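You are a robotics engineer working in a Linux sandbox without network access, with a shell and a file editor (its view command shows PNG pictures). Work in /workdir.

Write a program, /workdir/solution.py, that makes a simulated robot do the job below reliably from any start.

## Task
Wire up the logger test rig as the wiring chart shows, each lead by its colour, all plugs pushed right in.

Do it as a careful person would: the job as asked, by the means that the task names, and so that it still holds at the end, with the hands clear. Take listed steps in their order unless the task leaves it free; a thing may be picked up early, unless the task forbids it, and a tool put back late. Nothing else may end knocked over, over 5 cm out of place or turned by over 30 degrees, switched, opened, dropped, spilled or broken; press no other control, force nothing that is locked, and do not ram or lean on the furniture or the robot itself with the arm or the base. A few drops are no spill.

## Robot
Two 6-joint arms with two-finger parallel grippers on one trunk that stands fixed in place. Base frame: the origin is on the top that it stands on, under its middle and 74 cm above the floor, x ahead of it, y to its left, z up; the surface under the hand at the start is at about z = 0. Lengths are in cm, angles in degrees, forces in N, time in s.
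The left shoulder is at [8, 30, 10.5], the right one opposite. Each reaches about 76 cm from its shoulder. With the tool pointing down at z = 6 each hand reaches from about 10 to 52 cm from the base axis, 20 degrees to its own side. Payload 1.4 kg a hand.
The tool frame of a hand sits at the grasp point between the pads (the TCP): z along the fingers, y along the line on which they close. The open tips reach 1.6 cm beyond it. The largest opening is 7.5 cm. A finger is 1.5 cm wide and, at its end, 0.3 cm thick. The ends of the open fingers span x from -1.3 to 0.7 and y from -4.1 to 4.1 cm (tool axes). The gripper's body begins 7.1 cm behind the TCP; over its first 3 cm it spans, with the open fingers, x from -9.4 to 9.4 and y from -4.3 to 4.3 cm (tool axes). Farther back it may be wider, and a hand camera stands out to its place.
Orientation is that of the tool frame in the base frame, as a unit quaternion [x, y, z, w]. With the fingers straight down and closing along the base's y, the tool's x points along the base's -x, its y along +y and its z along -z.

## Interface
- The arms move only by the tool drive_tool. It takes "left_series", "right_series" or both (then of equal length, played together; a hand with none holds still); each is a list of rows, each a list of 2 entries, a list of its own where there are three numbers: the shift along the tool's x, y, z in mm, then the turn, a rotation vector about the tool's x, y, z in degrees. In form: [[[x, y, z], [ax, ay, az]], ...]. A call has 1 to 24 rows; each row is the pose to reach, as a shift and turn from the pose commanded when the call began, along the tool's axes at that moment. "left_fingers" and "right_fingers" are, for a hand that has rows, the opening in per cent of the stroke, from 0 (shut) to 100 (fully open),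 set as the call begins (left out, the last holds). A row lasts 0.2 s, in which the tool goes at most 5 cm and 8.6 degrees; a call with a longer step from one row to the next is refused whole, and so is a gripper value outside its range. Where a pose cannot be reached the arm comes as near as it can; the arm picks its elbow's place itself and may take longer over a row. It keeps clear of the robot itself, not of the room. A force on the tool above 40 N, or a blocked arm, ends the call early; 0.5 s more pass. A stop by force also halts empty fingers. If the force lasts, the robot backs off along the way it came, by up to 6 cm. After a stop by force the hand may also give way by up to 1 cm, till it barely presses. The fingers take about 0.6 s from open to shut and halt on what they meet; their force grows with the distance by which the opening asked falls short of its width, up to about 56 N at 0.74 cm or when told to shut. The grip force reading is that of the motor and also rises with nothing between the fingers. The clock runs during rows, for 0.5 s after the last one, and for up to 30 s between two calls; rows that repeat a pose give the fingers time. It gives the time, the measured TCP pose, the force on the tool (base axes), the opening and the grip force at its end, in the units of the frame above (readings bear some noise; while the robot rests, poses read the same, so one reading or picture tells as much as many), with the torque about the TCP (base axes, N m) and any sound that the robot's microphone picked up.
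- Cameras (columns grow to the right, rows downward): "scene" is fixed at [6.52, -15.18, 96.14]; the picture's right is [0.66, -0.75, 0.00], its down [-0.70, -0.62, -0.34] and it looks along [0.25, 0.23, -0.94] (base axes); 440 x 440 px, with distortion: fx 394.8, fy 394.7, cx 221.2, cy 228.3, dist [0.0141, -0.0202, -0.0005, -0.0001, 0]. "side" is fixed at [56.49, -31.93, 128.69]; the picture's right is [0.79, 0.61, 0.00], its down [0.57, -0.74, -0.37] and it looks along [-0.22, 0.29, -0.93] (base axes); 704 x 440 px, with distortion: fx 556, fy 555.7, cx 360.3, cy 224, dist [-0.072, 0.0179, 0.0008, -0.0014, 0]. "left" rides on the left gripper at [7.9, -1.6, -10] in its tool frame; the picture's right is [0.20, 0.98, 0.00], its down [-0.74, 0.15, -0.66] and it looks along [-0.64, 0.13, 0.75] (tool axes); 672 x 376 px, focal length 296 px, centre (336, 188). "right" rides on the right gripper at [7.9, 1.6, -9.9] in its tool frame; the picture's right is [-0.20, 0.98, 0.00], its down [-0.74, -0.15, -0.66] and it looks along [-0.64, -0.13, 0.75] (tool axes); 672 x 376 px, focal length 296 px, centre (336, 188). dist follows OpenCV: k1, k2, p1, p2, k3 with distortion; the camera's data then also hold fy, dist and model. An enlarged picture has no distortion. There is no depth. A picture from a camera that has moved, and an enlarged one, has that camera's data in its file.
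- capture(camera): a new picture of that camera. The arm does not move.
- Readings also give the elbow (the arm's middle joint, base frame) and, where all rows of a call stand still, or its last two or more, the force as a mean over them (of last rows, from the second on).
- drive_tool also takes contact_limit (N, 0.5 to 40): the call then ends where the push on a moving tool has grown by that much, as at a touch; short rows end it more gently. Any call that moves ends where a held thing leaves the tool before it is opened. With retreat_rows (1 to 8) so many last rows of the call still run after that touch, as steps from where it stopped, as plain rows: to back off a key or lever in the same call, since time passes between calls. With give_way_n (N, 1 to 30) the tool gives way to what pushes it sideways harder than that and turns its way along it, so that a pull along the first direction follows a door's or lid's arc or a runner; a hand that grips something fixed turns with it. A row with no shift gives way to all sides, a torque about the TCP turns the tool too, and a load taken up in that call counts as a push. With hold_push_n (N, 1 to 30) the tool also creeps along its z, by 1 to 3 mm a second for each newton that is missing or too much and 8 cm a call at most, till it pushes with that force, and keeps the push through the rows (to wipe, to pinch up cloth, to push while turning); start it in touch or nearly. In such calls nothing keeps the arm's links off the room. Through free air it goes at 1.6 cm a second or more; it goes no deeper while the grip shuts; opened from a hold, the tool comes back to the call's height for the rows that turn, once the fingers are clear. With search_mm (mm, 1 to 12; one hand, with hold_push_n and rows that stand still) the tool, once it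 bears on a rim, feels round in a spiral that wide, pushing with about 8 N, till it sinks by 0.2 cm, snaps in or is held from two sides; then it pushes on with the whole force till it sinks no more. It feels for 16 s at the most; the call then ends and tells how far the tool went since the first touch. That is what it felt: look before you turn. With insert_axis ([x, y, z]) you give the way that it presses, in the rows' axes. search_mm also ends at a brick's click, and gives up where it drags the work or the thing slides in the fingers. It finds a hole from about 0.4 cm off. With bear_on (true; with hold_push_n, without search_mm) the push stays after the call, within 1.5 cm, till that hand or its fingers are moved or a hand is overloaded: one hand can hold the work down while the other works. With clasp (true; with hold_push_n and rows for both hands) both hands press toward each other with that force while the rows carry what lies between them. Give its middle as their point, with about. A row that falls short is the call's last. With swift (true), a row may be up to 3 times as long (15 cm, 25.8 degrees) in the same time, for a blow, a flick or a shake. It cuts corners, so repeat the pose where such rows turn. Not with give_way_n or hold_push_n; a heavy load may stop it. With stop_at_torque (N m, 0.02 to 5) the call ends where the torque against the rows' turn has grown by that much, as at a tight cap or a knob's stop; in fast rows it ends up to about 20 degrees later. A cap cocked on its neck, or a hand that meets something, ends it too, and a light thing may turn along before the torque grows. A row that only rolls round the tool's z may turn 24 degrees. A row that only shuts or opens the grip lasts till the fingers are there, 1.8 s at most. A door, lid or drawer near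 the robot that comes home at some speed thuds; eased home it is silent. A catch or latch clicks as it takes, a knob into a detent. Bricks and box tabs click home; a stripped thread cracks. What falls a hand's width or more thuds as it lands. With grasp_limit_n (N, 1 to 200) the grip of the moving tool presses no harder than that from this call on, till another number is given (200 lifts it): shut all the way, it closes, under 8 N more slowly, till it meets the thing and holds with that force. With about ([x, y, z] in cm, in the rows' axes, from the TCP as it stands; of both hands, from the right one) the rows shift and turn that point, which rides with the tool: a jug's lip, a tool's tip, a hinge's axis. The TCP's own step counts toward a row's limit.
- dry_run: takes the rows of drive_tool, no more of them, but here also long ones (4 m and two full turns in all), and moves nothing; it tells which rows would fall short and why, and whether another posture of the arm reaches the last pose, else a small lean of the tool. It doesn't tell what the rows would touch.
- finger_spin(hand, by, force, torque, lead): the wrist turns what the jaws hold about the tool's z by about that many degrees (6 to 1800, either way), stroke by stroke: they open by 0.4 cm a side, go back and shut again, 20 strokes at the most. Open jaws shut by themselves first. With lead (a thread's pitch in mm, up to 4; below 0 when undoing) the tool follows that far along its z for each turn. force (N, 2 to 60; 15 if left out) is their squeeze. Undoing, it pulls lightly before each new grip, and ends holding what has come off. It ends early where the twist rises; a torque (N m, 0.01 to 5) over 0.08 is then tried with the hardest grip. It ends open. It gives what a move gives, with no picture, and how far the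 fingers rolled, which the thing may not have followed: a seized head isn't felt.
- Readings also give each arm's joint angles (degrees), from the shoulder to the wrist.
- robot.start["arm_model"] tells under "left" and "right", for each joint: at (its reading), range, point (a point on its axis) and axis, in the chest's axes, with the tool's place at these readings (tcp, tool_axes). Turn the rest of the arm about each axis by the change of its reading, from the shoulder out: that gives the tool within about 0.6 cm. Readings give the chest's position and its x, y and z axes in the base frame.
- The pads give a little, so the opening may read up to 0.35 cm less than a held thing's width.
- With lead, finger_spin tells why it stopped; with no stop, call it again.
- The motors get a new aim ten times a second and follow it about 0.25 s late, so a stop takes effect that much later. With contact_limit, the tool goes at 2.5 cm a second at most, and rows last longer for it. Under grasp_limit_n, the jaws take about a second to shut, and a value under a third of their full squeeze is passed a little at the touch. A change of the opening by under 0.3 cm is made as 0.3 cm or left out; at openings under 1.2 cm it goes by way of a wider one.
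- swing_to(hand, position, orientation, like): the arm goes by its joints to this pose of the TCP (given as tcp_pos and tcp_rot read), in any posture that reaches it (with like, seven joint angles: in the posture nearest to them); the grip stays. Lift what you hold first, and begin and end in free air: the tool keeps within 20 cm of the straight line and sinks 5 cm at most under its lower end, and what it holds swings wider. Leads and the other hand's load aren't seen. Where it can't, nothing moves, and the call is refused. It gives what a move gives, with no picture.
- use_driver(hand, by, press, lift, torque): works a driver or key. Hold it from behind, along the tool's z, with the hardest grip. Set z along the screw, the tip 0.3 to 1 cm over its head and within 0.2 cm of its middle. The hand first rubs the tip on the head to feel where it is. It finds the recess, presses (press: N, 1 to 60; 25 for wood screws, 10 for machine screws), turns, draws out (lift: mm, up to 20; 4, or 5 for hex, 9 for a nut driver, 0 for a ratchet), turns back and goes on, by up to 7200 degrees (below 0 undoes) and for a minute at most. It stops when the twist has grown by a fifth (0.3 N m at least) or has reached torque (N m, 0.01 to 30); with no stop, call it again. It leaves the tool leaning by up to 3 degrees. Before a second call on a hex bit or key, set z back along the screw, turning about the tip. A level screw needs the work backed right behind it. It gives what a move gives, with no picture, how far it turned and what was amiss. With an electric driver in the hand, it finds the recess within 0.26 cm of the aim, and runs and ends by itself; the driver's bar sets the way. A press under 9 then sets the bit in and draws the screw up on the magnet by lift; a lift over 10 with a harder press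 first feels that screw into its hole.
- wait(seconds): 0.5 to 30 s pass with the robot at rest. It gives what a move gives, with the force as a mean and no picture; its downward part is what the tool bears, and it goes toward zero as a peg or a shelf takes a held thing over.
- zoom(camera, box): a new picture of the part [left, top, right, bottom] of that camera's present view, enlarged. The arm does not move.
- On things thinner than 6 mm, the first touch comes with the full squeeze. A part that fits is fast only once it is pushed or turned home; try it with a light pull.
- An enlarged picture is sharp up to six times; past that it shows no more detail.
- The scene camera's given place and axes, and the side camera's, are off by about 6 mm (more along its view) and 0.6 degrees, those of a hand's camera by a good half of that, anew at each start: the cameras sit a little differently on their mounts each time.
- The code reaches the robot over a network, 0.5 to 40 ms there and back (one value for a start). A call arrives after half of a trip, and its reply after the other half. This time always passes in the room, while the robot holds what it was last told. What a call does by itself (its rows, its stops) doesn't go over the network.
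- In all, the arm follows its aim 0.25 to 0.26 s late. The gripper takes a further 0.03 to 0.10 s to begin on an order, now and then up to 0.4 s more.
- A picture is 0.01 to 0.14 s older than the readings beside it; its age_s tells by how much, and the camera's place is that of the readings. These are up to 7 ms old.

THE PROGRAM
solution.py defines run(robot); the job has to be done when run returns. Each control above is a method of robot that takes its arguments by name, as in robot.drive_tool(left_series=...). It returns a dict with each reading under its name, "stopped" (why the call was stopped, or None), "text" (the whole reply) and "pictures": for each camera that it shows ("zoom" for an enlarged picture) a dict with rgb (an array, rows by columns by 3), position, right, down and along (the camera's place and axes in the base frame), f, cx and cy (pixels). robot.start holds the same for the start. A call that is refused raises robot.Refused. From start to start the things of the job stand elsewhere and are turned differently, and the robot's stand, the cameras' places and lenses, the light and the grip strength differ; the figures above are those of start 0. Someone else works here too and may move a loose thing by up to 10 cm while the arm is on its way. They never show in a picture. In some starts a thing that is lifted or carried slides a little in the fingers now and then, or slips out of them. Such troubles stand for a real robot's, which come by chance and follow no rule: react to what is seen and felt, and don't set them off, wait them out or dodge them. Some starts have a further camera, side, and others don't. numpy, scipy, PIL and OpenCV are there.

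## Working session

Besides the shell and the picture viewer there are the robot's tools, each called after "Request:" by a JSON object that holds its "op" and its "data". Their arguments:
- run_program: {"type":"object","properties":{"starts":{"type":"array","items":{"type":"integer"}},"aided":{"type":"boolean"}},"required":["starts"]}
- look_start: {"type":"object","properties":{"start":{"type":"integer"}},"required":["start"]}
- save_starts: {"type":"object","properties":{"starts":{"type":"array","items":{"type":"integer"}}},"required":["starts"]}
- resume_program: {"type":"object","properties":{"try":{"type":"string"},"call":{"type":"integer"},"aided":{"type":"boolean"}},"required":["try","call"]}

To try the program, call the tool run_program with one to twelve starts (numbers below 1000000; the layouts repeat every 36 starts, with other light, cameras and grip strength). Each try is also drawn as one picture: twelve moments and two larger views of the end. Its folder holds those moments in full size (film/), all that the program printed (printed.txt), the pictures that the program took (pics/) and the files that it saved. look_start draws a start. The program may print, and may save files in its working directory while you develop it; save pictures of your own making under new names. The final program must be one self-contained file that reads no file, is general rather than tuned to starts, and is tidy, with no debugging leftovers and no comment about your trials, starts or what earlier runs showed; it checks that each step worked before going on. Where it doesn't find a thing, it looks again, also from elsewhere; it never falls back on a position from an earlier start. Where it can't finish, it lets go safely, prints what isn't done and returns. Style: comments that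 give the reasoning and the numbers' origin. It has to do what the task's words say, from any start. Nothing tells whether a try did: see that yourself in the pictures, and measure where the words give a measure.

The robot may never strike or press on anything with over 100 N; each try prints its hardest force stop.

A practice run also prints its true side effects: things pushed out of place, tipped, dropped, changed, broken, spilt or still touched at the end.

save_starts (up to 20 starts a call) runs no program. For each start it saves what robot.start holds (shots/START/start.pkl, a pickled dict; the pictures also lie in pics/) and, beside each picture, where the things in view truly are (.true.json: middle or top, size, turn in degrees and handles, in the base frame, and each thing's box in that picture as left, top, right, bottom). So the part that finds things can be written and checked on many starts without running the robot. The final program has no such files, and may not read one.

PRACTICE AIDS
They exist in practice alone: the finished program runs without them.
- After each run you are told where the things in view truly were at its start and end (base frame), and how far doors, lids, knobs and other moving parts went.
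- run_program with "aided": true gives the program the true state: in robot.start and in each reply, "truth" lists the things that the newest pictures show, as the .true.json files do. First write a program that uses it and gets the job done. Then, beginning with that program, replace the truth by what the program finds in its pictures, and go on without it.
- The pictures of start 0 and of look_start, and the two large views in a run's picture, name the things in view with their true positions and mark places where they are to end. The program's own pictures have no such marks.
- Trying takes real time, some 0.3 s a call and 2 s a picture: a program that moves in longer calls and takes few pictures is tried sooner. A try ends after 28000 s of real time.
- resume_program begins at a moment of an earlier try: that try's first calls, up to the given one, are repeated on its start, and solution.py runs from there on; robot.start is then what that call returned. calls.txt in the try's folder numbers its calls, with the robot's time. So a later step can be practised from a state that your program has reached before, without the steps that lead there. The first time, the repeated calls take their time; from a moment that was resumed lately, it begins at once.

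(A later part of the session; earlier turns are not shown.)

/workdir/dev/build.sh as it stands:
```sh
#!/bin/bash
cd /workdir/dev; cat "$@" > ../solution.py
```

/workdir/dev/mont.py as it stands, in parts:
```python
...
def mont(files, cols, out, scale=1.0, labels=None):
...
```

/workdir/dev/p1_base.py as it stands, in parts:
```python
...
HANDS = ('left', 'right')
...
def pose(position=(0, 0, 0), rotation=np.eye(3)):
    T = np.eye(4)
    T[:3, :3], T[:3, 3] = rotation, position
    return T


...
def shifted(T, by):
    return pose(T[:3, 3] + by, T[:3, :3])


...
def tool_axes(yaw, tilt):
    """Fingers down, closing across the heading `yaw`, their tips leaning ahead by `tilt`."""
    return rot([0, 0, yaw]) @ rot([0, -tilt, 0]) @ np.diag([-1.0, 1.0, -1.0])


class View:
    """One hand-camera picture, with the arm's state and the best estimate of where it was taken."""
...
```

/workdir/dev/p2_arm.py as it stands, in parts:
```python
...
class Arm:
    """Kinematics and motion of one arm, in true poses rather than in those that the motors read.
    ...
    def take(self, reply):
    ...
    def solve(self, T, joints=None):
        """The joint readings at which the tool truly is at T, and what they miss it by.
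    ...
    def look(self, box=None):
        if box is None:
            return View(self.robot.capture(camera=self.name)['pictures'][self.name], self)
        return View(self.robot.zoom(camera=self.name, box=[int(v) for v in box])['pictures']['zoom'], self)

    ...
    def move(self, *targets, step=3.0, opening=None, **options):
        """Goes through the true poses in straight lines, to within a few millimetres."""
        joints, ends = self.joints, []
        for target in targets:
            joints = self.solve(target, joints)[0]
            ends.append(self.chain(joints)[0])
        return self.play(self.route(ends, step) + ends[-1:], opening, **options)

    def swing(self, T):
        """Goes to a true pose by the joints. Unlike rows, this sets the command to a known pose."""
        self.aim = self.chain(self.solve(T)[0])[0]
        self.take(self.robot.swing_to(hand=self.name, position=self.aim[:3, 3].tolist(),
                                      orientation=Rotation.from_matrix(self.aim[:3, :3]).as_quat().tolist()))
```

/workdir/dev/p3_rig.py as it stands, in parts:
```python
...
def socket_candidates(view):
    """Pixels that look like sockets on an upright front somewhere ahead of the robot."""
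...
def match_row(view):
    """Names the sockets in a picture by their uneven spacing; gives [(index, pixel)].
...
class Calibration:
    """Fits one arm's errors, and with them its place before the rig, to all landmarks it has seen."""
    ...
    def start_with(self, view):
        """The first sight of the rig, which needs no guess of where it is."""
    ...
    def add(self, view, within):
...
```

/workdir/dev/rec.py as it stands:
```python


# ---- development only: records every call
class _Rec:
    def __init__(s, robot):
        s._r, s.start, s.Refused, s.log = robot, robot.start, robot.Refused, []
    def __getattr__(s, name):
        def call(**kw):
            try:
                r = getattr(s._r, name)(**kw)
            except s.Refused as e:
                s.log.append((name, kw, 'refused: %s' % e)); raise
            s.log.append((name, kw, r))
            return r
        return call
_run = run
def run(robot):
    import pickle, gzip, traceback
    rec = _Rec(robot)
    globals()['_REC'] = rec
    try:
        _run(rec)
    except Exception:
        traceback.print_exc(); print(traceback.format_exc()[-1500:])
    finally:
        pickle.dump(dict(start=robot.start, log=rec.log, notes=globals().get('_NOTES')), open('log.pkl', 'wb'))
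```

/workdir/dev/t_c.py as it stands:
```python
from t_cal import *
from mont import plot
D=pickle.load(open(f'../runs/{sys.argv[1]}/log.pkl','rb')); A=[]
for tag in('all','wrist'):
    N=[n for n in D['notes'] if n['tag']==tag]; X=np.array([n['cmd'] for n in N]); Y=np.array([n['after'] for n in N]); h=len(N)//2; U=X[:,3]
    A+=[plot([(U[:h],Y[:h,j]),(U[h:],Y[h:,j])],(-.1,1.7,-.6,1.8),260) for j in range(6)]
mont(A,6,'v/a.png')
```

Request:
{"op": "run_program", "data": {"starts": [7], "aided": true}}

```text
start 7: the program ran to its end; ended at 110 s after 111 calls; force stops 0; side effects: none; picture: runs/010_start7/film.png
truly, at the start (base frame, cm): red patch lead middle [22.3, 29.3, 0.3]; red patch plug middle [32.6, 28.2, 0.6], turned -104.0 degrees; red patch plug middle [31.6, 24.5, 0.6], turned -107.0 degrees; black patch lead middle [30.2, 11.2, 0.3]; black patch plug middle [40.8, 11.4, 0.6], turned -99.0 degrees; black patch plug middle [40.0, 7.4, 0.6], turned -104.0 degrees; blue patch lead middle [20.2, 34.3, 0.4]; blue patch plug middle [30.5, 36.2, 0.6], turned -89.0 degrees; blue patch plug middle [30.6, 32.3, 0.6], turned -94.0 degrees; yellow patch lead middle [29.4, 15.2, 0.3]; yellow patch plug middle [38.7, 19.6, 0.6], turned -77.0 degrees; yellow patch plug middle [40.1, 15.8, 0.6], turned -81.0 degrees; green patch lead middle [21.7, -8.6, 0.3]; green patch plug middle [32.1, -7.1, 0.6], turned -93.0 degrees; green patch plug middle [31.9, -11.1, 0.6], turned -93.0 degrees; orange patch lead middle [30.5, 0.4, 0.3]
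truly, at the end (base frame, cm): red patch lead middle [22.3, 29.3, 0.3]; red patch plug middle [32.6, 28.2, 0.6], turned -104.0 degrees; red patch plug middle [31.6, 24.5, 0.6], turned -107.0 degrees; black patch lead middle [30.2, 11.2, 0.3]; black patch plug middle [40.8, 11.4, 0.6], turned -99.0 degrees; black patch plug middle [40.0, 7.4, 0.6], turned -104.0 degrees; blue patch lead middle [20.2, 34.3, 0.4]; blue patch plug middle [30.5, 36.2, 0.6], turned -89.0 degrees; blue patch plug middle [30.6, 32.3, 0.6], turned -94.0 degrees; yellow patch lead middle [29.4, 15.2, 0.3]; yellow patch plug middle [38.7, 19.6, 0.6], turned -77.0 degrees; yellow patch plug middle [40.1, 15.8, 0.6], turned -81.0 degrees; green patch lead middle [21.7, -8.6, 0.3]; green patch plug middle [32.1, -7.1, 0.6], turned -93.0 degrees; green patch plug middle [31.9, -11.1, 0.6], turned -93.0 degrees; orange patch lead middle [30.5, 0.4, 0.3]
[-0.13 -0.07  0.2  -0.01 -0.04 -0.27]
[-0.19  0.13 -0.    0.2  -0.13 -0.06]
[-0.03 -0.06  0.18 -0.02 -0.04  0.14]
[ 0.04  0.04  0.14 -0.01 -0.04 -0.18]
[ 0.02  0.2   0.27 -0.21 -0.06 -0.04]
[ 0.13  0.15  0.19  0.08  0.06 -0.05]
[-0.05  0.31 -0.2   0.31 -0.04 -0.17]
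[-0.03  0.21  0.07 -0.01 -0.04 -0.06]
up [-0.32 -0.6  -0.3  -0.5  -0.43 -0.38]
up [-0.26 -0.65  0.   -0.51 -0.34 -0.25]
up [-0.24 -0.65 -0.02 -0.42 -0.46 -0.44]
up [ 0.03 -0.15 -0.09 -0.08 -0.05 -0.04]
up [-0.39 -0.43 -0.31 -0.52 -0.45 -0.35]
up [-0.12 -0.59 -0.09 -0.69 -0.33 -0.26]
down [0.19 0.54 0.81 0.1  0.25 0.15]
down [ 0.06  0.38  0.79 -0.09  0.07  0.14]
down [0.18 0.53 0.77 0.29 0.26 0.15]
down [0.28 0.82 0.22 0.71 0.28 0.33]
```

```bash
cd /workdir/dev; python t_c.py 010_start7
```

```text
(no output)
```

View /workdir/dev/v/a.png

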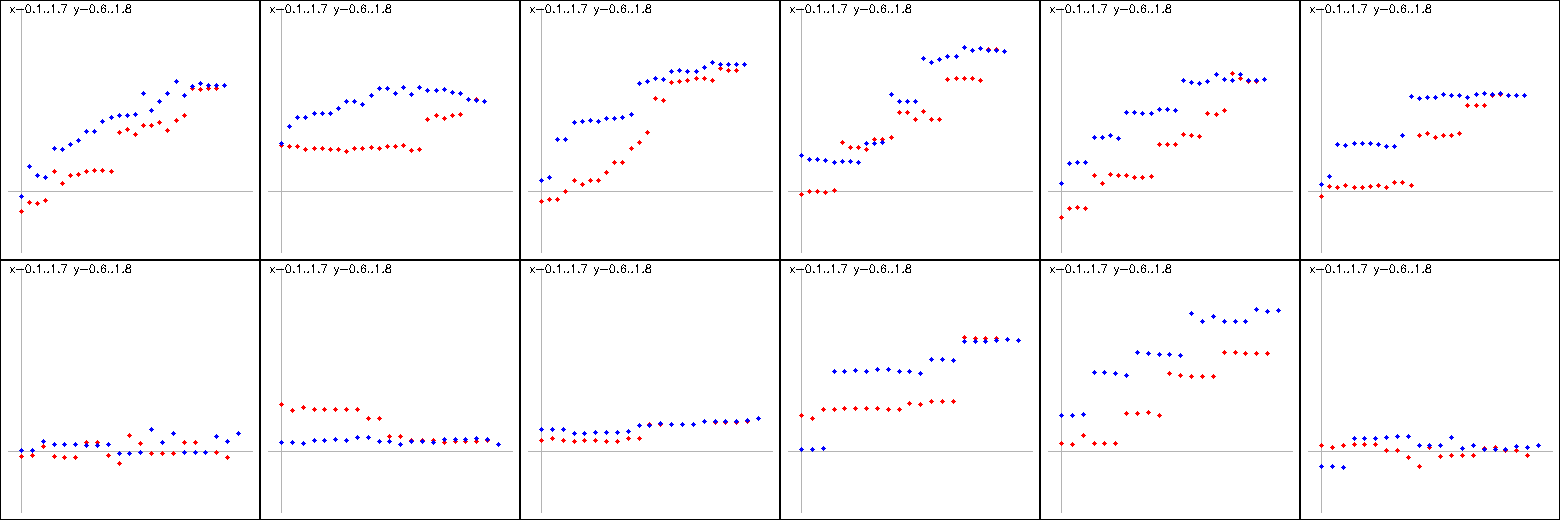

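```bash
cd /workdir/dev
python - <<'E'
import cv2,glob
from mont import mont
ims=[]
for s in range(36):
    f=glob.glob(f'../shots/{s}/pics/*_left.png')[0]; ims.append(cv2.imread(f)[:200,:480])
mont(ims,6,'v/a.png',0.6,list(range(36)))
E
```

```text
(no output)
```

View /workdir/dev/v/a.png

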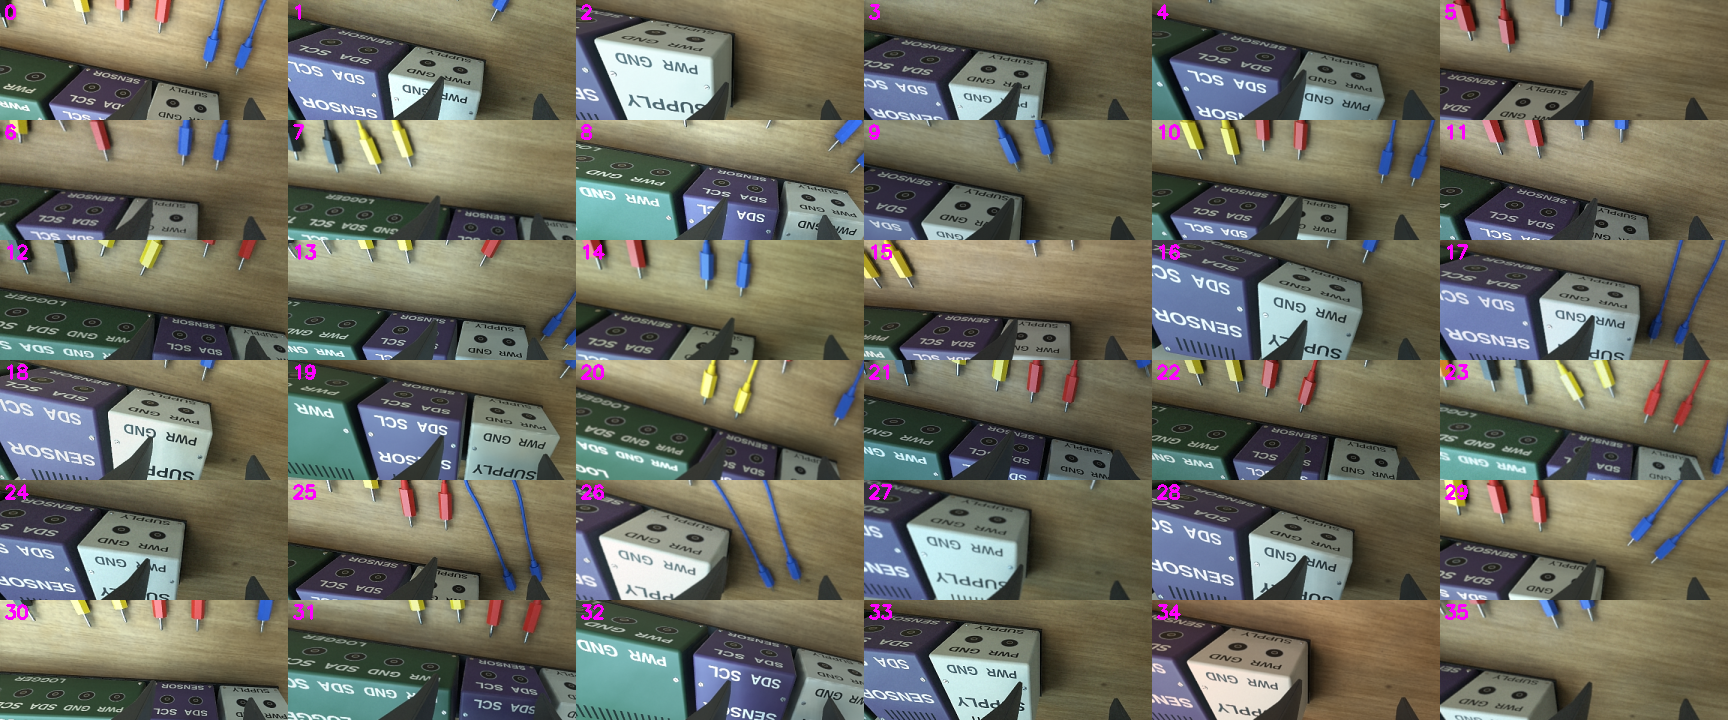

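```bash
cd /workdir/dev; cat > t_r.py <<'E'
from t_cal import *
st=pickle.load(open('../shots/0/start.pkl','rb')); L=Arm(types.SimpleNamespace(start=st),'left'); L.errors[0]=0
def m(p,yaw,t):
    q,miss=L.solve(pose(p,tool_axes(yaw,t)),L.zero); return min((q-L.limits[:,0]).min(),(L.limits[:,1]-q).min()) if miss<0.05 else -1
for name,t,z,yaw in (('survey',0,24,0),('survey',-10,22,0),('grasp',35,1.8,0),('grasp',35,1.8,45),('grasp',35,1.8,-45),('grasp',35,1.8,80),('grasp',35,1.8,-80),('ins',35,5.8,0),('vert',0,1.8,0)):
    print(name,t,z,yaw,'  y=',list(range(55,-30,-5)))
    for x in (20,26,32,38,44,50)[(3 if name=='ins' else 0):]:
        print('  x',x,' '.join('%3d'%m([x,y,z],yaw,t) for y in range(55,-30,-5)))
E
python t_r.py
```

```text
survey 0 24 0   y= [55, 50, 45, 40, 35, 30, 25, 20, 15, 10, 5, 0, -5, -10, -15, -20, -25]
  x 20  -1  -1  -1  -1  -1  -1  -1  -1  -1  -1  -1  -1  -1  -1  -1  -1  -1
  x 26  -1  -1  -1  -1  -1  -1  -1  -1  -1  -1  -1  -1  -1  -1  -1  -1  -1
  x 32  -1  -1  -1  -1  -1  -1  -1  -1  -1  -1  -1  -1  -1  -1  -1  -1  -1
  x 38  -1  -1  -1  -1  -1  -1  -1  -1  -1  -1  -1  -1  -1  -1  -1  -1  -1
  x 44  -1  -1  -1  -1  -1  -1  -1  -1  -1  -1  -1  -1  -1  -1  -1  -1  -1
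  x 50  -1  -1  -1  -1  -1  -1  -1  -1  -1  -1  -1  -1  -1  -1  -1  -1  -1
survey -10 22 0   y= [55, 50, 45, 40, 35, 30, 25, 20, 15, 10, 5, 0, -5, -10, -15, -20, -25]
  x 20  -1  -1  -1  -1  -1  -1  -1  -1  -1  -1  -1  -1  -1  -1  -1  -1  -1
  x 26  -1  -1  -1  -1  -1  -1  -1  -1  -1  -1  -1  -1  -1  -1  -1  -1  -1
  x 32  -1  -1  -1  -1  -1  -1  -1  -1  -1  -1  -1  -1  -1  -1  -1  -1  -1
  x 38  -1  -1  -1  -1  -1  -1  -1  -1  -1  -1  -1  -1  -1  -1  -1  -1  -1
  x 44  -1  -1  -1  -1  -1  -1  -1  -1  -1  -1  -1  -1  -1  -1  -1  -1  -1
  x 50  -1  -1  -1  -1  -1  -1  -1  -1  -1  -1  -1  -1  -1  -1  -1  -1  -1
grasp 35 1.8 0   y= [55, 50, 45, 40, 35, 30, 25, 20, 15, 10, 5, 0, -5, -10, -15, -20, -25]
  x 20  44  34  25  18  13  12  13  18  25  34  44  46  43  37  29  15  -1
  x 26  47  37  29  22  18  16  18  22  29  37  47  54  48  41  32  16  -1
  x 32  54  44  36  30  26  25  26  30  36  44  54  58  51  44  33  -1  -1
  x 38  63  54  46  41  38  36  38  41  46  54  63  59  52  43  30  -1  -1
  x 44  63  66  59  54  51  50  51  54  59  66  63  57  49  39  -1  -1  -1
  x 50  59  64  68  69  66  65  66  69  68  64  59  52  43  -1  -1  -1  -1
grasp 35 1.8 45   y= [55, 50, 45, 40, 35, 30, 25, 20, 15, 10, 5, 0, -5, -10, -15, -20, -25]
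  x 20  31  23  17  14  14  17  23  15   6   0  -1  -1  -1  -1  -1  -1  -1
  x 26  37  29  24  21  21  23  29  31  21  13   8   3   0  -1  -1  -1  -1
  x 32  45  38  33  31  31  33  38  42  32  24  17  12   8  -1  -1  -1  -1
  x 38  56  50  45  43  43  45  49  49  40  32  26  18   5  -1  -1  -1  -1
  x 44  70  64  59  57  57  59  56  50  42  35  25  14  -1  -1  -1  -1  -1
  x 50  64  65  65  64  61  57  52  46  39  30  19  -1  -1  -1  -1  -1  -1
grasp 35 1.8 -45   y= [55, 50, 45, 40, 35, 30, 25, 20, 15, 10, 5, 0, -5, -10, -15, -20, -25]
  x 20  -1   0   6  15  23  17  14  14  17  23  31  40  51  64  64  57  47
  x 26   8  13  21  31  29  23  21  21  24  29  37  46  57  69  64  57  45
  x 32  17  24  32  42  38  33  31  31  33  38  45  54  64  68  62  54  27
  x 38  26  32  40  49  49  45  43  43  45  50  56  65  70  65  58  45  -1
  x 44  25  35  42  50  56  59  57  57  59  64  70  68  65  59  50  -1  -1
  x 50  19  30  39  46  52  57  61  64  65  65  64  61  57  46  -1  -1  -1
grasp 35 1.8 80   y= [55, 50, 45, 40, 35, 30, 25, 20, 15, 10, 5, 0, -5, -10, -15, -20, -25]
  x 20  31  25  21  20  22  10  -1  -1  -1  -1  -1  -1  -1  -1  -1  -1  -1
  x 26  40  34  31  30  32  19   4  -1  -1  -1  -1  -1  -1  -1  -1  -1  -1
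  x 32  51  46  43  42  37  24  11   1  -1  -1  -1  -1  -1  -1  -1  -1  -1
  x 38  62  59  55  49  38  27  16   7  -1  -1  -1  -1  -1  -1  -1  -1  -1
  x 44  55  53  50  45  38  29  20  12   4  -1  -1  -1  -1  -1  -1  -1  -1
  x 50  45  44  41  37  32  26  19  11   0  -1  -1  -1  -1  -1  -1  -1  -1
grasp 35 1.8 -80   y= [55, 50, 45, 40, 35, 30, 25, 20, 15, 10, 5, 0, -5, -10, -15, -20, -25]
  x 20  -1  -1  -1  -1  -1  10  22  20  21  25  31  40  50  61  70  64  56
  x 26  -1  -1  -1  -1   4  19  32  30  31  34  40  48  57  69  66  60  51
  x 32  -1  -1  -1   1  11  24  37  42  43  46  51  58  68  65  61  54  31
  x 38  -1  -1  -1   7  16  27  38  49  55  59  62  63  61  58  53  41  -1
  x 44  -1  -1   4  12  20  29  38  45  50  53  55  55  53  49  39  -1  -1
  x 50  -1  -1   0  11  19  26  32  37  41  44  45  44  40  22  -1  -1  -1
ins 35 5.8 0   y= [55, 50, 45, 40, 35, 30, 25, 20, 15, 10, 5, 0, -5, -10, -15, -20, -25]
  x 38  56  59  52  47  44  43  44  47  52  59  56  50  44  35  19  -1  -1
  x 44  55  59  63  59  56  55  56  59  63  59  55  49  41  29  -1  -1  -1
  x 50  51  56  60  62  64  64  64  62  60  56  51  44  34  -1  -1  -1  -1
vert 0 1.8 0   y= [55, 50, 45, 40, 35, 30, 25, 20, 15, 10, 5, 0, -5, -10, -15, -20, -25]
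  x 20  36  37  37  37  34  33  34  37  37  37  36  33  28  22  12  -1  -1
  x 26  33  35  37  37  37  37  37  37  37  35  33  29  24  16  -1  -1  -1
  x 32  29  32  34  35  36  36  36  35  34  32  29  24  17   5  -1  -1  -1
  x 38  22  26  29  30  31  32  31  30  29  26  22  16   4  -1  -1  -1  -1
  x 44  10  16  20  23  24  25  24  23  20  16  10  -1  -1  -1  -1  -1  -1
  x 50  -1  -1   3   9  11  12  11   9   3  -1  -1  -1  -1  -1  -1  -1  -1
```

```bash
cd /workdir/dev; cat >> t_r.py <<'E'
print()
for y in (30,10,0):
  for z in (8,12,15,18,22,26):
    print('y',y,'z',z,[next((t for t in range(-40,60,3) if m([x,y,z],0,t)>3),None) for x in (16,20,24,28,32,36,40)])
E
python t_r.py | tail -18
```

```text
y 30 z 8 [-37, -31, -28, -22, -19, -13, -10]
y 30 z 12 [-7, -13, -13, -13, -10, -7, -1]
y 30 z 15 [8, -1, -4, -4, -1, -1, 2]
y 30 z 18 [23, 11, 8, 5, 5, 8, 8]
y 30 z 22 [35, 26, 20, 17, 14, 14, 17]
y 30 z 26 [44, 35, 29, 26, 23, 23, 26]
y 10 z 8 [-40, -31, -25, -19, -16, -10, -4]
y 10 z 12 [-22, -19, -13, -10, -7, -1, 2]
y 10 z 15 [-7, -7, -4, -1, 2, 5, 8]
y 10 z 18 [11, 8, 8, 8, 8, 11, 14]
y 10 z 22 [None, 29, 23, 20, 20, 20, 23]
y 10 z 26 [None, None, 38, 32, 29, 29, 32]
y 0 z 8 [-34, -25, -19, -13, -7, -1, 5]
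y 0 z 12 [-19, -13, -7, -1, 2, 8, 14]
y 0 z 15 [-4, -1, 2, 8, 11, 14, 20]
y 0 z 18 [17, 14, 14, 17, 17, 20, 26]
y 0 z 22 [None, 41, 32, 29, 29, 29, 32]
y 0 z 26 [None, None, 50, 41, 41, 41, 41]
```

```bash
cd /workdir/dev; df -h /workdir | tail -1; du -sh ../runs/*  | tail -8; ls ../runs/005_start0/pics | head -12; cat > x5.py <<'E'


np.set_printoptions(precision=2,suppress=True,linewidth=170)
_NOTES=[]
def lean(arm,p,yaw,tilt):
    for t in range(tilt,60,4):
        q,miss=arm.solve(pose(p,tool_axes(yaw,t)),arm.zero)
        if miss<0.05 and min((q-arm.limits[:,0]).min(),(arm.limits[:,1]-q).min())>2: break
    return pose(p,tool_axes(yaw,t))
def run(robot):
    arms=[Arm(robot,h) for h in HANDS]
    for a in arms:
        s=a.side; C=Calibration(a)
        a.move(shifted(a.tool,[-4,0,3])); a.swing(lean(a,[-16,7*s,20],0,25)); ok=C.start_with(a.look()); n=[]
        for p,yaw,t in (([-10,3+10*s,8],-20*s,35),([-9,3+16*s,8],25*s,35),([-14,3+8*s,16],0,4),([-24,3+8*s,16],0,8),([-24,3+28*s,16],0,8),([-14,3+28*s,16],0,4)):
            r=a.move(lean(a,p,yaw,t)); n.append((int(r),int(C.add(a.look(),1.5))))
        print(ok,n,a.errors[:6])
        a.move(pose([-16,3+36*s,16],tool_axes(0,15)))
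E
./build.sh p1_base.py p2_arm.py p3_rig.py x5.py rec.py
```

```text
/dev/vda        252G  1.9G   80G   3% /
13M	../runs/006_start0
12M	../runs/006_start12
15M	../runs/007_start1
15M	../runs/007_start2
13M	../runs/008_start0
9.3M	../runs/009_start0
9.1M	../runs/009_start7
9.1M	../runs/010_start7
000_left.json
000_left.png
000_right.json
000_right.png
000_scene.json
000_scene.png
000_side.json
000_side.png
002_left.json
002_left.png
005_left.json
005_left.png
```

Request:
{"op": "run_program", "data": {"starts": [4,7,13,17,20,26,29,33,34], "aided": true}}

```text
start 4: the program ran to its end; ended at 32 s after 32 calls; force stops 0; side effects: none; picture: runs/011_start4/film.png
truly, at the start (base frame, cm): red patch lead middle [14.6, 13.5, 0.3]; red patch plug middle [24.7, 16.5, 0.6], turned -85.0 degrees; red patch plug middle [25.0, 12.5, 0.6], turned -85.0 degrees; black patch lead middle [26.6, 0.8, 0.3]; black patch plug middle [37.0, 2.3, 0.6], turned -93.0 degrees; black patch plug middle [36.8, -1.7, 0.6], turned -93.0 degrees; blue patch lead middle [19.6, 28.0, 0.3]; blue patch plug middle [30.1, 28.1, 0.6], turned -100.0 degrees; blue patch plug middle [29.4, 24.2, 0.6], turned -100.0 degrees; yellow patch lead middle [26.6, 10.9, 0.3]; yellow patch plug middle [36.6, 14.7, 0.6], turned -99.0 degrees; yellow patch plug middle [36.0, 10.7, 0.6], turned -99.0 degrees; green patch lead middle [18.5, -26.4, 0.3]; green patch plug middle [28.5, -23.2, 0.6], turned -83.0 degrees; green patch plug middle [29.0, -27.2, 0.6], turned -83.0 degrees; orange patch lead middle [23.8, -6.1, 0.3]
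truly, at the end (base frame, cm): red patch lead middle [14.6, 13.5, 0.3]; red patch plug middle [24.7, 16.5, 0.6], turned -85.0 degrees; red patch plug middle [25.0, 12.5, 0.6], turned -85.0 degrees; black patch lead middle [26.6, 0.8, 0.3]; black patch plug middle [37.0, 2.3, 0.6], turned -93.0 degrees; black patch plug middle [36.8, -1.7, 0.6], turned -93.0 degrees; blue patch lead middle [19.6, 28.0, 0.3]; blue patch plug middle [30.1, 28.1, 0.6], turned -100.0 degrees; blue patch plug middle [29.4, 24.2, 0.6], turned -100.0 degrees; yellow patch lead middle [26.6, 10.9, 0.3]; yellow patch plug middle [36.6, 14.7, 0.6], turned -99.0 degrees; yellow patch plug middle [36.0, 10.7, 0.6], turned -99.0 degrees; green patch lead middle [18.5, -26.4, 0.3]; green patch plug middle [28.5, -23.2, 0.6], turned -83.0 degrees; green patch plug middle [29.0, -27.2, 0.6], turned -83.0 degrees; orange patch lead middle [23.8, -6.1, 0.3]
True [(1, 1), (1, 1), (1, 1), (1, 1), (1, 1), (1, 1)] [-40.72  -1.32  -0.23  -0.16  -0.71  -0.26]
True [(1, 1), (1, 1), (1, 1), (1, 1), (1, 1), (1, 1)] [-41.78  -1.53   0.06  -0.05  -0.51   0.14]

start 7: the program ran to its end; ended at 35 s after 32 calls; force stops 0; side effects: none; picture: runs/011_start7/film.png
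truly, at the start (base frame, cm): red patch lead middle [22.3, 29.3, 0.3]; red patch plug middle [32.6, 28.2, 0.6], turned -104.0 degrees; red patch plug middle [31.6, 24.5, 0.6], turned -107.0 degrees; black patch lead middle [30.2, 11.2, 0.3]; black patch plug middle [40.8, 11.4, 0.6], turned -99.0 degrees; black patch plug middle [40.0, 7.4, 0.6], turned -104.0 degrees; blue patch lead middle [20.2, 34.3, 0.4]; blue patch plug middle [30.5, 36.2, 0.6], turned -89.0 degrees; blue patch plug middle [30.6, 32.3, 0.6], turned -94.0 degrees; yellow patch lead middle [29.4, 15.2, 0.3]; yellow patch plug middle [38.7, 19.6, 0.6], turned -77.0 degrees; yellow patch plug middle [40.1, 15.8, 0.6], turned -81.0 degrees; green patch lead middle [21.7, -8.6, 0.3]; green patch plug middle [32.1, -7.1, 0.6], turned -93.0 degrees; green patch plug middle [31.9, -11.1, 0.6], turned -93.0 degrees; orange patch lead middle [30.5, 0.4, 0.3]
truly, at the end (base frame, cm): red patch lead middle [22.3, 29.3, 0.3]; red patch plug middle [32.6, 28.2, 0.6], turned -104.0 degrees; red patch plug middle [31.6, 24.5, 0.6], turned -107.0 degrees; black patch lead middle [30.2, 11.2, 0.3]; black patch plug middle [40.8, 11.4, 0.6], turned -99.0 degrees; black patch plug middle [40.0, 7.4, 0.6], turned -104.0 degrees; blue patch lead middle [20.2, 34.3, 0.4]; blue patch plug middle [30.5, 36.2, 0.6], turned -89.0 degrees; blue patch plug middle [30.6, 32.3, 0.6], turned -94.0 degrees; yellow patch lead middle [29.4, 15.2, 0.3]; yellow patch plug middle [38.7, 19.6, 0.6], turned -77.0 degrees; yellow patch plug middle [40.1, 15.8, 0.6], turned -81.0 degrees; green patch lead middle [21.7, -8.6, 0.3]; green patch plug middle [32.1, -7.1, 0.6], turned -93.0 degrees; green patch plug middle [31.9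, -11.1, 0.6], turned -93.0 degrees; orange patch lead middle [30.5, 0.4, 0.3]
True [(1, 1), (1, 1), (1, 1), (1, 1), (1, 1), (1, 1)] [-46.04 -11.67  -0.28   0.27  -0.98  -0.25]
False [(1, 1), (1, 1), (1, 1), (1, 1), (1, 0), (1, 0)] [-43.28  -1.46   0.44   1.18  -0.63   0.85]

start 13: the program ran to its end; ended at 31 s after 32 calls; force stops 0; side effects: none; picture: runs/011_start13/film.png
truly, at the start (base frame, cm): red patch lead middle [24.4, 30.9, 0.3]; red patch plug middle [34.8, 29.2, 0.6], turned -110.0 degrees; red patch plug middle [33.4, 25.4, 0.6], turned -110.0 degrees; black patch lead middle [27.1, 7.0, 0.3]; black patch plug middle [36.4, 11.9, 0.6], turned -74.0 degrees; black patch plug middle [37.5, 8.0, 0.6], turned -74.0 degrees; blue patch lead middle [33.5, 43.4, 0.3]; blue patch plug middle [44.1, 43.0, 0.6], turned -103.0 degrees; blue patch plug middle [43.1, 39.1, 0.6], turned -103.0 degrees; yellow patch lead middle [25.9, 16.8, 0.3]; yellow patch plug middle [35.8, 20.3, 0.6], turned -81.0 degrees; yellow patch plug middle [36.4, 16.4, 0.6], turned -81.0 degrees; green patch lead middle [24.3, -18.3, 0.3]; green patch plug middle [34.5, -15.7, 0.6], turned -87.0 degrees; green patch plug middle [34.7, -19.7, 0.6], turned -87.0 degrees; orange patch lead middle [23.6, -0.4, 0.3]
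truly, at the end (base frame, cm): red patch lead middle [24.4, 30.9, 0.3]; red patch plug middle [34.8, 29.2, 0.6], turned -110.0 degrees; red patch plug middle [33.4, 25.4, 0.6], turned -110.0 degrees; black patch lead middle [27.1, 7.0, 0.3]; black patch plug middle [36.4, 11.9, 0.6], turned -74.0 degrees; black patch plug middle [37.5, 8.0, 0.6], turned -74.0 degrees; blue patch lead middle [33.5, 43.4, 0.3]; blue patch plug middle [44.1, 43.0, 0.6], turned -103.0 degrees; blue patch plug middle [43.1, 39.1, 0.6], turned -103.0 degrees; yellow patch lead middle [25.9, 16.8, 0.3]; yellow patch plug middle [35.8, 20.3, 0.6], turned -81.0 degrees; yellow patch plug middle [36.4, 16.4, 0.6], turned -81.0 degrees; green patch lead middle [24.3, -18.3, 0.3]; green patch plug middle [34.5, -15.7, 0.6], turned -87.0 degrees; green patch plug middle [34.7, -19.7, 0.6], turned -87.0 degrees; orange patch lead middle [23.6, -0.4, 0.3]
True [(1, 1), (1, 1), (1, 1), (1, 1), (1, 1), (1, 1)] [-45.13  -2.24  -0.11   0.04  -0.91  -2.81]
True [(1, 1), (1, 1), (1, 1), (1, 1), (1, 1), (1, 1)] [-44.86  -2.35  -0.24  -0.15  -0.35  -2.79]

start 17: the program ran to its end; ended at 32 s after 32 calls; force stops 0; side effects: none; picture: runs/011_start17/film.png
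truly, at the start (base frame, cm): red patch lead middle [19.0, 18.0, 0.3]; red patch plug middle [28.7, 22.8, 0.6], turned -71.0 degrees; red patch plug middle [29.0, 19.3, 0.6], turned -73.0 degrees; black patch lead middle [20.9, 1.3, 0.3]; black patch plug middle [29.9, 6.8, 0.6], turned -65.0 degrees; black patch plug middle [30.6, 4.1, 0.6], turned -63.0 degrees; blue patch lead middle [34.8, 34.9, 0.3]; blue patch plug middle [45.1, 36.9, 0.6], turned -90.0 degrees; blue patch plug middle [45.1, 32.9, 0.6], turned -90.0 degrees; yellow patch lead middle [23.9, 13.4, 0.4]; yellow patch plug middle [34.1, 15.4, 0.6], turned -90.0 degrees; yellow patch plug middle [34.1, 11.4, 0.6], turned -90.0 degrees; green patch lead middle [23.9, -28.6, 0.3]; green patch plug middle [32.4, -22.4, 0.6], turned -65.0 degrees; green patch plug middle [34.1, -26.1, 0.6], turned -65.0 degrees; orange patch lead middle [23.8, -3.4, 0.3]
truly, at the end (base frame, cm): red patch lead middle [19.0, 18.0, 0.3]; red patch plug middle [28.7, 22.8, 0.6], turned -71.0 degrees; red patch plug middle [29.0, 19.3, 0.6], turned -73.0 degrees; black patch lead middle [20.9, 1.3, 0.3]; black patch plug middle [29.9, 6.8, 0.6], turned -65.0 degrees; black patch plug middle [30.6, 4.1, 0.6], turned -63.0 degrees; blue patch lead middle [34.8, 34.9, 0.3]; blue patch plug middle [45.1, 36.9, 0.6], turned -90.0 degrees; blue patch plug middle [45.1, 32.9, 0.6], turned -90.0 degrees; yellow patch lead middle [23.9, 13.4, 0.4]; yellow patch plug middle [34.1, 15.4, 0.6], turned -90.0 degrees; yellow patch plug middle [34.1, 11.4, 0.6], turned -90.0 degrees; green patch lead middle [23.9, -28.6, 0.3]; green patch plug middle [32.4, -22.4, 0.6], turned -65.0 degrees; green patch plug middle [34.1, -26.1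, 0.6], turned -65.0 degrees; orange patch lead middle [23.8, -3.4, 0.3]
True [(1, 1), (1, 1), (1, 1), (1, 1), (1, 1), (1, 1)] [-39.63   2.85   0.01  -0.29  -0.98  -2.14]
True [(1, 1), (1, 1), (1, 1), (1, 1), (1, 1), (1, 1)] [-39.71   2.8   -0.21   0.09  -1.17  -1.54]

start 20: the program ran to its end; ended at 31 s after 32 calls; force stops 0; side effects: none; picture: runs/011_start20/film.png
truly, at the start (base frame, cm): red patch lead middle [24.2, 25.7, 0.3]; red patch plug middle [34.3, 28.3, 0.6], turned -86.0 degrees; red patch plug middle [34.5, 24.3, 0.6], turned -87.0 degrees; black patch lead middle [27.2, 10.6, 0.3]; black patch plug middle [37.4, 13.1, 0.6], turned -87.0 degrees; black patch plug middle [37.6, 9.1, 0.6], turned -87.0 degrees; blue patch lead middle [27.6, 37.7, 0.3]; blue patch plug middle [37.7, 40.5, 0.6], turned -86.0 degrees; blue patch plug middle [38.0, 36.5, 0.6], turned -86.0 degrees; yellow patch lead middle [30.8, 24.4, 0.4]; yellow patch plug middle [41.2, 24.7, 0.6], turned -99.0 degrees; yellow patch plug middle [40.7, 20.8, 0.6], turned -100.0 degrees; green patch lead middle [22.6, -13.5, 0.3]; green patch plug middle [33.1, -13.7, 0.6], turned -102.0 degrees; green patch plug middle [32.2, -17.7, 0.6], turned -102.0 degrees; orange patch lead middle [27.0, -0.2, 0.3]
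truly, at the end (base frame, cm): red patch lead middle [24.2, 25.7, 0.3]; red patch plug middle [34.3, 28.3, 0.6], turned -86.0 degrees; red patch plug middle [34.5, 24.3, 0.6], turned -87.0 degrees; black patch lead middle [27.2, 10.6, 0.3]; black patch plug middle [37.4, 13.1, 0.6], turned -87.0 degrees; black patch plug middle [37.6, 9.1, 0.6], turned -87.0 degrees; blue patch lead middle [27.6, 37.7, 0.3]; blue patch plug middle [37.7, 40.5, 0.6], turned -86.0 degrees; blue patch plug middle [38.0, 36.5, 0.6], turned -86.0 degrees; yellow patch lead middle [30.8, 24.4, 0.4]; yellow patch plug middle [41.2, 24.7, 0.6], turned -99.0 degrees; yellow patch plug middle [40.7, 20.8, 0.6], turned -100.0 degrees; green patch lead middle [22.6, -13.5, 0.3]; green patch plug middle [33.1, -13.7, 0.6], turned -102.0 degrees; green patch plug middle [32.2, -17.7, 0.6], turned -102.0 degrees; orange patch lead middle [27.0, -0.2, 0.3]
False [(1, 0), (1, 0), (1, 0), (1, 0), (1, 0), (1, 0)] [-45.   0.   0.   0.   0.   0.]
True [(1, 1), (1, 1), (1, 1), (1, 1), (1, 1), (1, 1)] [-46.79  -8.22  -0.15  -0.07  -0.83  -0.46]

start 26: the program ran to its end; ended at 33 s after 32 calls; force stops 0; side effects: none; picture: runs/011_start26/film.png
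truly, at the start (base frame, cm): red patch lead middle [25.3, 16.6, 0.3]; red patch plug middle [35.3, 19.7, 0.6], turned -85.0 degrees; red patch plug middle [35.8, 15.7, 0.6], turned -85.0 degrees; black patch lead middle [22.6, 2.0, 0.3]; black patch plug middle [33.1, 1.2, 0.6], turned -105.0 degrees; black patch plug middle [32.0, -2.7, 0.6], turned -105.0 degrees; blue patch lead middle [37.3, 25.4, 0.3]; blue patch plug middle [44.3, 33.2, 0.6], turned -53.0 degrees; blue patch plug middle [46.7, 30.0, 0.6], turned -53.0 degrees; yellow patch lead middle [22.3, 13.1, 0.4]; yellow patch plug middle [32.7, 10.6, 0.6], turned -109.0 degrees; yellow patch plug middle [31.0, 8.0, 0.6], turned -111.0 degrees; green patch lead middle [24.3, -31.3, 0.3]; green patch plug middle [33.0, -25.4, 0.6], turned -66.0 degrees; green patch plug middle [34.6, -29.0, 0.6], turned -66.0 degrees; orange patch lead middle [23.9, -10.1, 0.3]
truly, at the end (base frame, cm): red patch lead middle [25.3, 16.6, 0.3]; red patch plug middle [35.3, 19.7, 0.6], turned -85.0 degrees; red patch plug middle [35.8, 15.7, 0.6], turned -85.0 degrees; black patch lead middle [22.6, 2.0, 0.3]; black patch plug middle [33.1, 1.2, 0.6], turned -105.0 degrees; black patch plug middle [32.0, -2.7, 0.6], turned -105.0 degrees; blue patch lead middle [37.3, 25.4, 0.3]; blue patch plug middle [44.3, 33.2, 0.6], turned -53.0 degrees; blue patch plug middle [46.7, 30.0, 0.6], turned -53.0 degrees; yellow patch lead middle [22.3, 13.1, 0.4]; yellow patch plug middle [32.7, 10.6, 0.6], turned -109.0 degrees; yellow patch plug middle [31.0, 8.0, 0.6], turned -111.0 degrees; green patch lead middle [24.3, -31.3, 0.3]; green patch plug middle [33.0, -25.4, 0.6], turned -66.0 degrees; green patch plug middle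 [34.6, -29.0, 0.6], turned -66.0 degrees; orange patch lead middle [23.9, -10.1, 0.3]
True [(1, 1), (1, 1), (1, 1), (1, 1), (1, 1), (1, 1)] [-40.52   6.61  -0.18   0.12  -0.86   0.84]
True [(1, 1), (1, 1), (1, 1), (1, 1), (1, 1), (1, 1)] [-38.47   6.34  -0.37  -0.13  -0.51   0.68]

start 29: the program ran to its end; ended at 32 s after 32 calls; force stops 0; side effects: none; picture: runs/011_start29/film.png
truly, at the start (base frame, cm): red patch lead middle [29.5, 16.5, 0.3]; red patch plug middle [39.9, 18.1, 0.6], turned -93.0 degrees; red patch plug middle [39.7, 14.1, 0.6], turned -93.0 degrees; black patch lead middle [28.6, 0.9, 0.3]; black patch plug middle [39.1, 1.0, 0.6], turned -101.0 degrees; black patch plug middle [38.4, -2.9, 0.6], turned -101.0 degrees; blue patch lead middle [31.7, 36.0, 0.3]; blue patch plug middle [41.8, 33.0, 0.6], turned -118.0 degrees; blue patch plug middle [39.9, 29.4, 0.6], turned -118.0 degrees; yellow patch lead middle [29.3, 10.6, 0.3]; yellow patch plug middle [39.8, 10.1, 0.6], turned -104.0 degrees; yellow patch plug middle [38.8, 6.2, 0.6], turned -104.0 degrees; green patch lead middle [27.0, -24.0, 0.4]; green patch plug middle [37.6, -24.9, 0.6], turned -105.0 degrees; green patch plug middle [36.4, -28.6, 0.6], turned -102.0 degrees; orange patch lead middle [27.3, -10.4, 0.3]
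truly, at the end (base frame, cm): red patch lead middle [29.5, 16.5, 0.3]; red patch plug middle [39.9, 18.1, 0.6], turned -93.0 degrees; red patch plug middle [39.7, 14.1, 0.6], turned -93.0 degrees; black patch lead middle [28.6, 0.9, 0.3]; black patch plug middle [39.1, 1.0, 0.6], turned -101.0 degrees; black patch plug middle [38.4, -2.9, 0.6], turned -101.0 degrees; blue patch lead middle [31.7, 36.0, 0.3]; blue patch plug middle [41.8, 33.0, 0.6], turned -118.0 degrees; blue patch plug middle [39.9, 29.4, 0.6], turned -118.0 degrees; yellow patch lead middle [29.3, 10.6, 0.3]; yellow patch plug middle [39.8, 10.1, 0.6], turned -104.0 degrees; yellow patch plug middle [38.8, 6.2, 0.6], turned -104.0 degrees; green patch lead middle [27.0, -24.0, 0.4]; green patch plug middle [37.6, -24.9, 0.6], turned -105.0 degrees; green patch plug middle [36.4, -28.6, 0.6], turned -102.0 degrees; orange patch lead middle [27.3, -10.4, 0.3]
True [(1, 1), (1, 1), (1, 1), (1, 1), (1, 1), (1, 1)] [-45.45   4.13   0.11   0.    -0.98   1.02]
False [(1, 1), (1, 1), (1, 1), (1, 1), (1, 1), (1, 1)] [-45.03  -1.73  -0.42  -0.03  -0.96   1.68]

start 33: the program ran to its end; ended at 32 s after 32 calls; force stops 0; side effects: none; picture: runs/011_start33/film.png
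truly, at the start (base frame, cm): red patch lead middle [19.8, 18.1, 0.5]; red patch plug middle [29.8, 20.1, 0.6], turned 105.0 degrees; red patch plug middle [29.7, 16.6, 0.6], turned 77.0 degrees; black patch lead middle [20.9, 0.6, 0.3]; black patch plug middle [31.4, 1.2, 0.6], turned -98.0 degrees; black patch plug middle [30.9, -2.8, 0.6], turned -98.0 degrees; blue patch lead middle [21.8, 25.3, 0.3]; blue patch plug middle [32.1, 27.6, 0.6], turned -89.0 degrees; blue patch plug middle [32.2, 23.6, 0.6], turned -89.0 degrees; yellow patch lead middle [24.2, 8.0, 0.3]; yellow patch plug middle [34.3, 10.4, 0.6], turned -90.0 degrees; yellow patch plug middle [34.7, 6.4, 0.6], turned -88.0 degrees; green patch lead middle [19.4, -26.3, 0.3]; green patch plug middle [29.9, -26.3, 0.6], turned -101.0 degrees; green patch plug middle [29.2, -30.3, 0.6], turned -101.0 degrees; orange patch lead middle [21.0, -9.4, 0.3]
truly, at the end (base frame, cm): red patch lead middle [19.8, 18.1, 0.5]; red patch plug middle [29.8, 20.1, 0.6], turned 105.0 degrees; red patch plug middle [29.7, 16.6, 0.6], turned 77.0 degrees; black patch lead middle [20.9, 0.6, 0.3]; black patch plug middle [31.4, 1.2, 0.6], turned -98.0 degrees; black patch plug middle [30.9, -2.8, 0.6], turned -98.0 degrees; blue patch lead middle [21.8, 25.3, 0.3]; blue patch plug middle [32.1, 27.6, 0.6], turned -89.0 degrees; blue patch plug middle [32.2, 23.6, 0.6], turned -89.0 degrees; yellow patch lead middle [24.2, 8.0, 0.3]; yellow patch plug middle [34.3, 10.4, 0.6], turned -90.0 degrees; yellow patch plug middle [34.7, 6.4, 0.6], turned -88.0 degrees; green patch lead middle [19.4, -26.3, 0.3]; green patch plug middle [29.9, -26.3, 0.6], turned -101.0 degrees; green patch plug middle [29.2, -30.3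, 0.6], turned -101.0 degrees; orange patch lead middle [21.0, -9.4, 0.3]
True [(1, 1), (1, 1), (1, 1), (1, 1), (1, 1), (1, 1)] [-41.79   6.25   0.35  -0.11  -0.82  -1.94]
True [(1, 1), (1, 1), (1, 1), (1, 1), (1, 1), (1, 1)] [-38.78   6.56  -0.33  -0.08   0.13  -2.3 ]

start 34: the program ran to its end; ended at 32 s after 32 calls; force stops 0; side effects: none; picture: runs/011_start34/film.png
truly, at the start (base frame, cm): red patch lead middle [19.6, 19.0, 0.5]; red patch plug middle [30.3, 19.3, 0.6], turned -96.0 degrees; red patch plug middle [29.4, 16.2, 0.6], turned -94.0 degrees; black patch lead middle [20.3, 0.8, 0.3]; black patch plug middle [30.6, 2.9, 0.6], turned -90.0 degrees; black patch plug middle [30.7, -1.1, 0.6], turned -90.0 degrees; blue patch lead middle [19.0, 21.4, 0.3]; blue patch plug middle [26.4, 28.7, 0.6], turned -58.0 degrees; blue patch plug middle [28.8, 25.5, 0.6], turned -58.0 degrees; yellow patch lead middle [22.6, 11.1, 0.3]; yellow patch plug middle [33.0, 12.6, 0.6], turned -93.0 degrees; yellow patch plug middle [32.8, 8.6, 0.6], turned -93.0 degrees; green patch lead middle [19.3, -29.0, 0.3]; green patch plug middle [29.3, -25.8, 0.6], turned -83.0 degrees; green patch plug middle [29.8, -29.7, 0.6], turned -83.0 degrees; orange patch lead middle [21.4, -6.4, 0.3]
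truly, at the end (base frame, cm): red patch lead middle [19.6, 19.0, 0.5]; red patch plug middle [30.3, 19.3, 0.6], turned -96.0 degrees; red patch plug middle [29.4, 16.2, 0.6], turned -94.0 degrees; black patch lead middle [20.3, 0.8, 0.3]; black patch plug middle [30.6, 2.9, 0.6], turned -90.0 degrees; black patch plug middle [30.7, -1.1, 0.6], turned -90.0 degrees; blue patch lead middle [19.0, 21.4, 0.3]; blue patch plug middle [26.4, 28.7, 0.6], turned -58.0 degrees; blue patch plug middle [28.8, 25.5, 0.6], turned -58.0 degrees; yellow patch lead middle [22.6, 11.1, 0.3]; yellow patch plug middle [33.0, 12.6, 0.6], turned -93.0 degrees; yellow patch plug middle [32.8, 8.6, 0.6], turned -93.0 degrees; green patch lead middle [19.3, -29.0, 0.3]; green patch plug middle [29.3, -25.8, 0.6], turned -83.0 degrees; green patch plug middle [29.8, -29.7, 0.6], turned -83.0 degrees; orange patch lead middle [21.4, -6.4, 0.3]
True [(1, 1), (1, 1), (1, 1), (1, 1), (1, 1), (1, 1)] [-42.9    7.18   0.07   0.01  -0.84  -0.68]
True [(1, 1), (1, 1), (1, 1), (1, 1), (1, 1), (1, 1)] [-39.91   6.73   0.04  -0.05  -0.53  -0.55]
```

```bash
cd /workdir/dev; cat >> t_cal.py <<'E'
def replay(run,upto=10**9):
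    """yields (call number, arm, View) with the arms' readings followed"""
    D=pickle.load(open(f'../runs/{run}/log.pkl','rb')); rb=types.SimpleNamespace(start=D['start']); arms={h:Arm(rb,h) for h in HANDS}
    for i,(n,kw,r) in enumerate(D['log'][:upto],1):
        if not isinstance(r,dict): continue
        if n in('capture','zoom'):
            if kw['camera'] in arms: a=arms[kw['camera']]; yield i,a,View(list(r['pictures'].values())[0],a)
        elif 'left_tcp_pos' in r:
            for a in arms.values(): a.take(r)
E
cat > t_m.py <<'E'
from t_cal import *
ims=[]
for run,h in (('011_start7','right'),('011_start20','left'),('011_start29','right'),('011_start34','left')):
    v=next(v for i,a,v in replay(run) if a.name==h); P=socket_candidates(v); im=v.rgb[...,::-1].copy()
    for p in P: cv2.circle(im,tuple(int(x) for x in p),6,(0,0,255),1)
    print(len(P),len(match_row(v))); ims.append(im)
mont(ims,2,'v/a.png',1.2)
E
python t_m.py
```

```text
117 0
82 0
77 0
53 10
```

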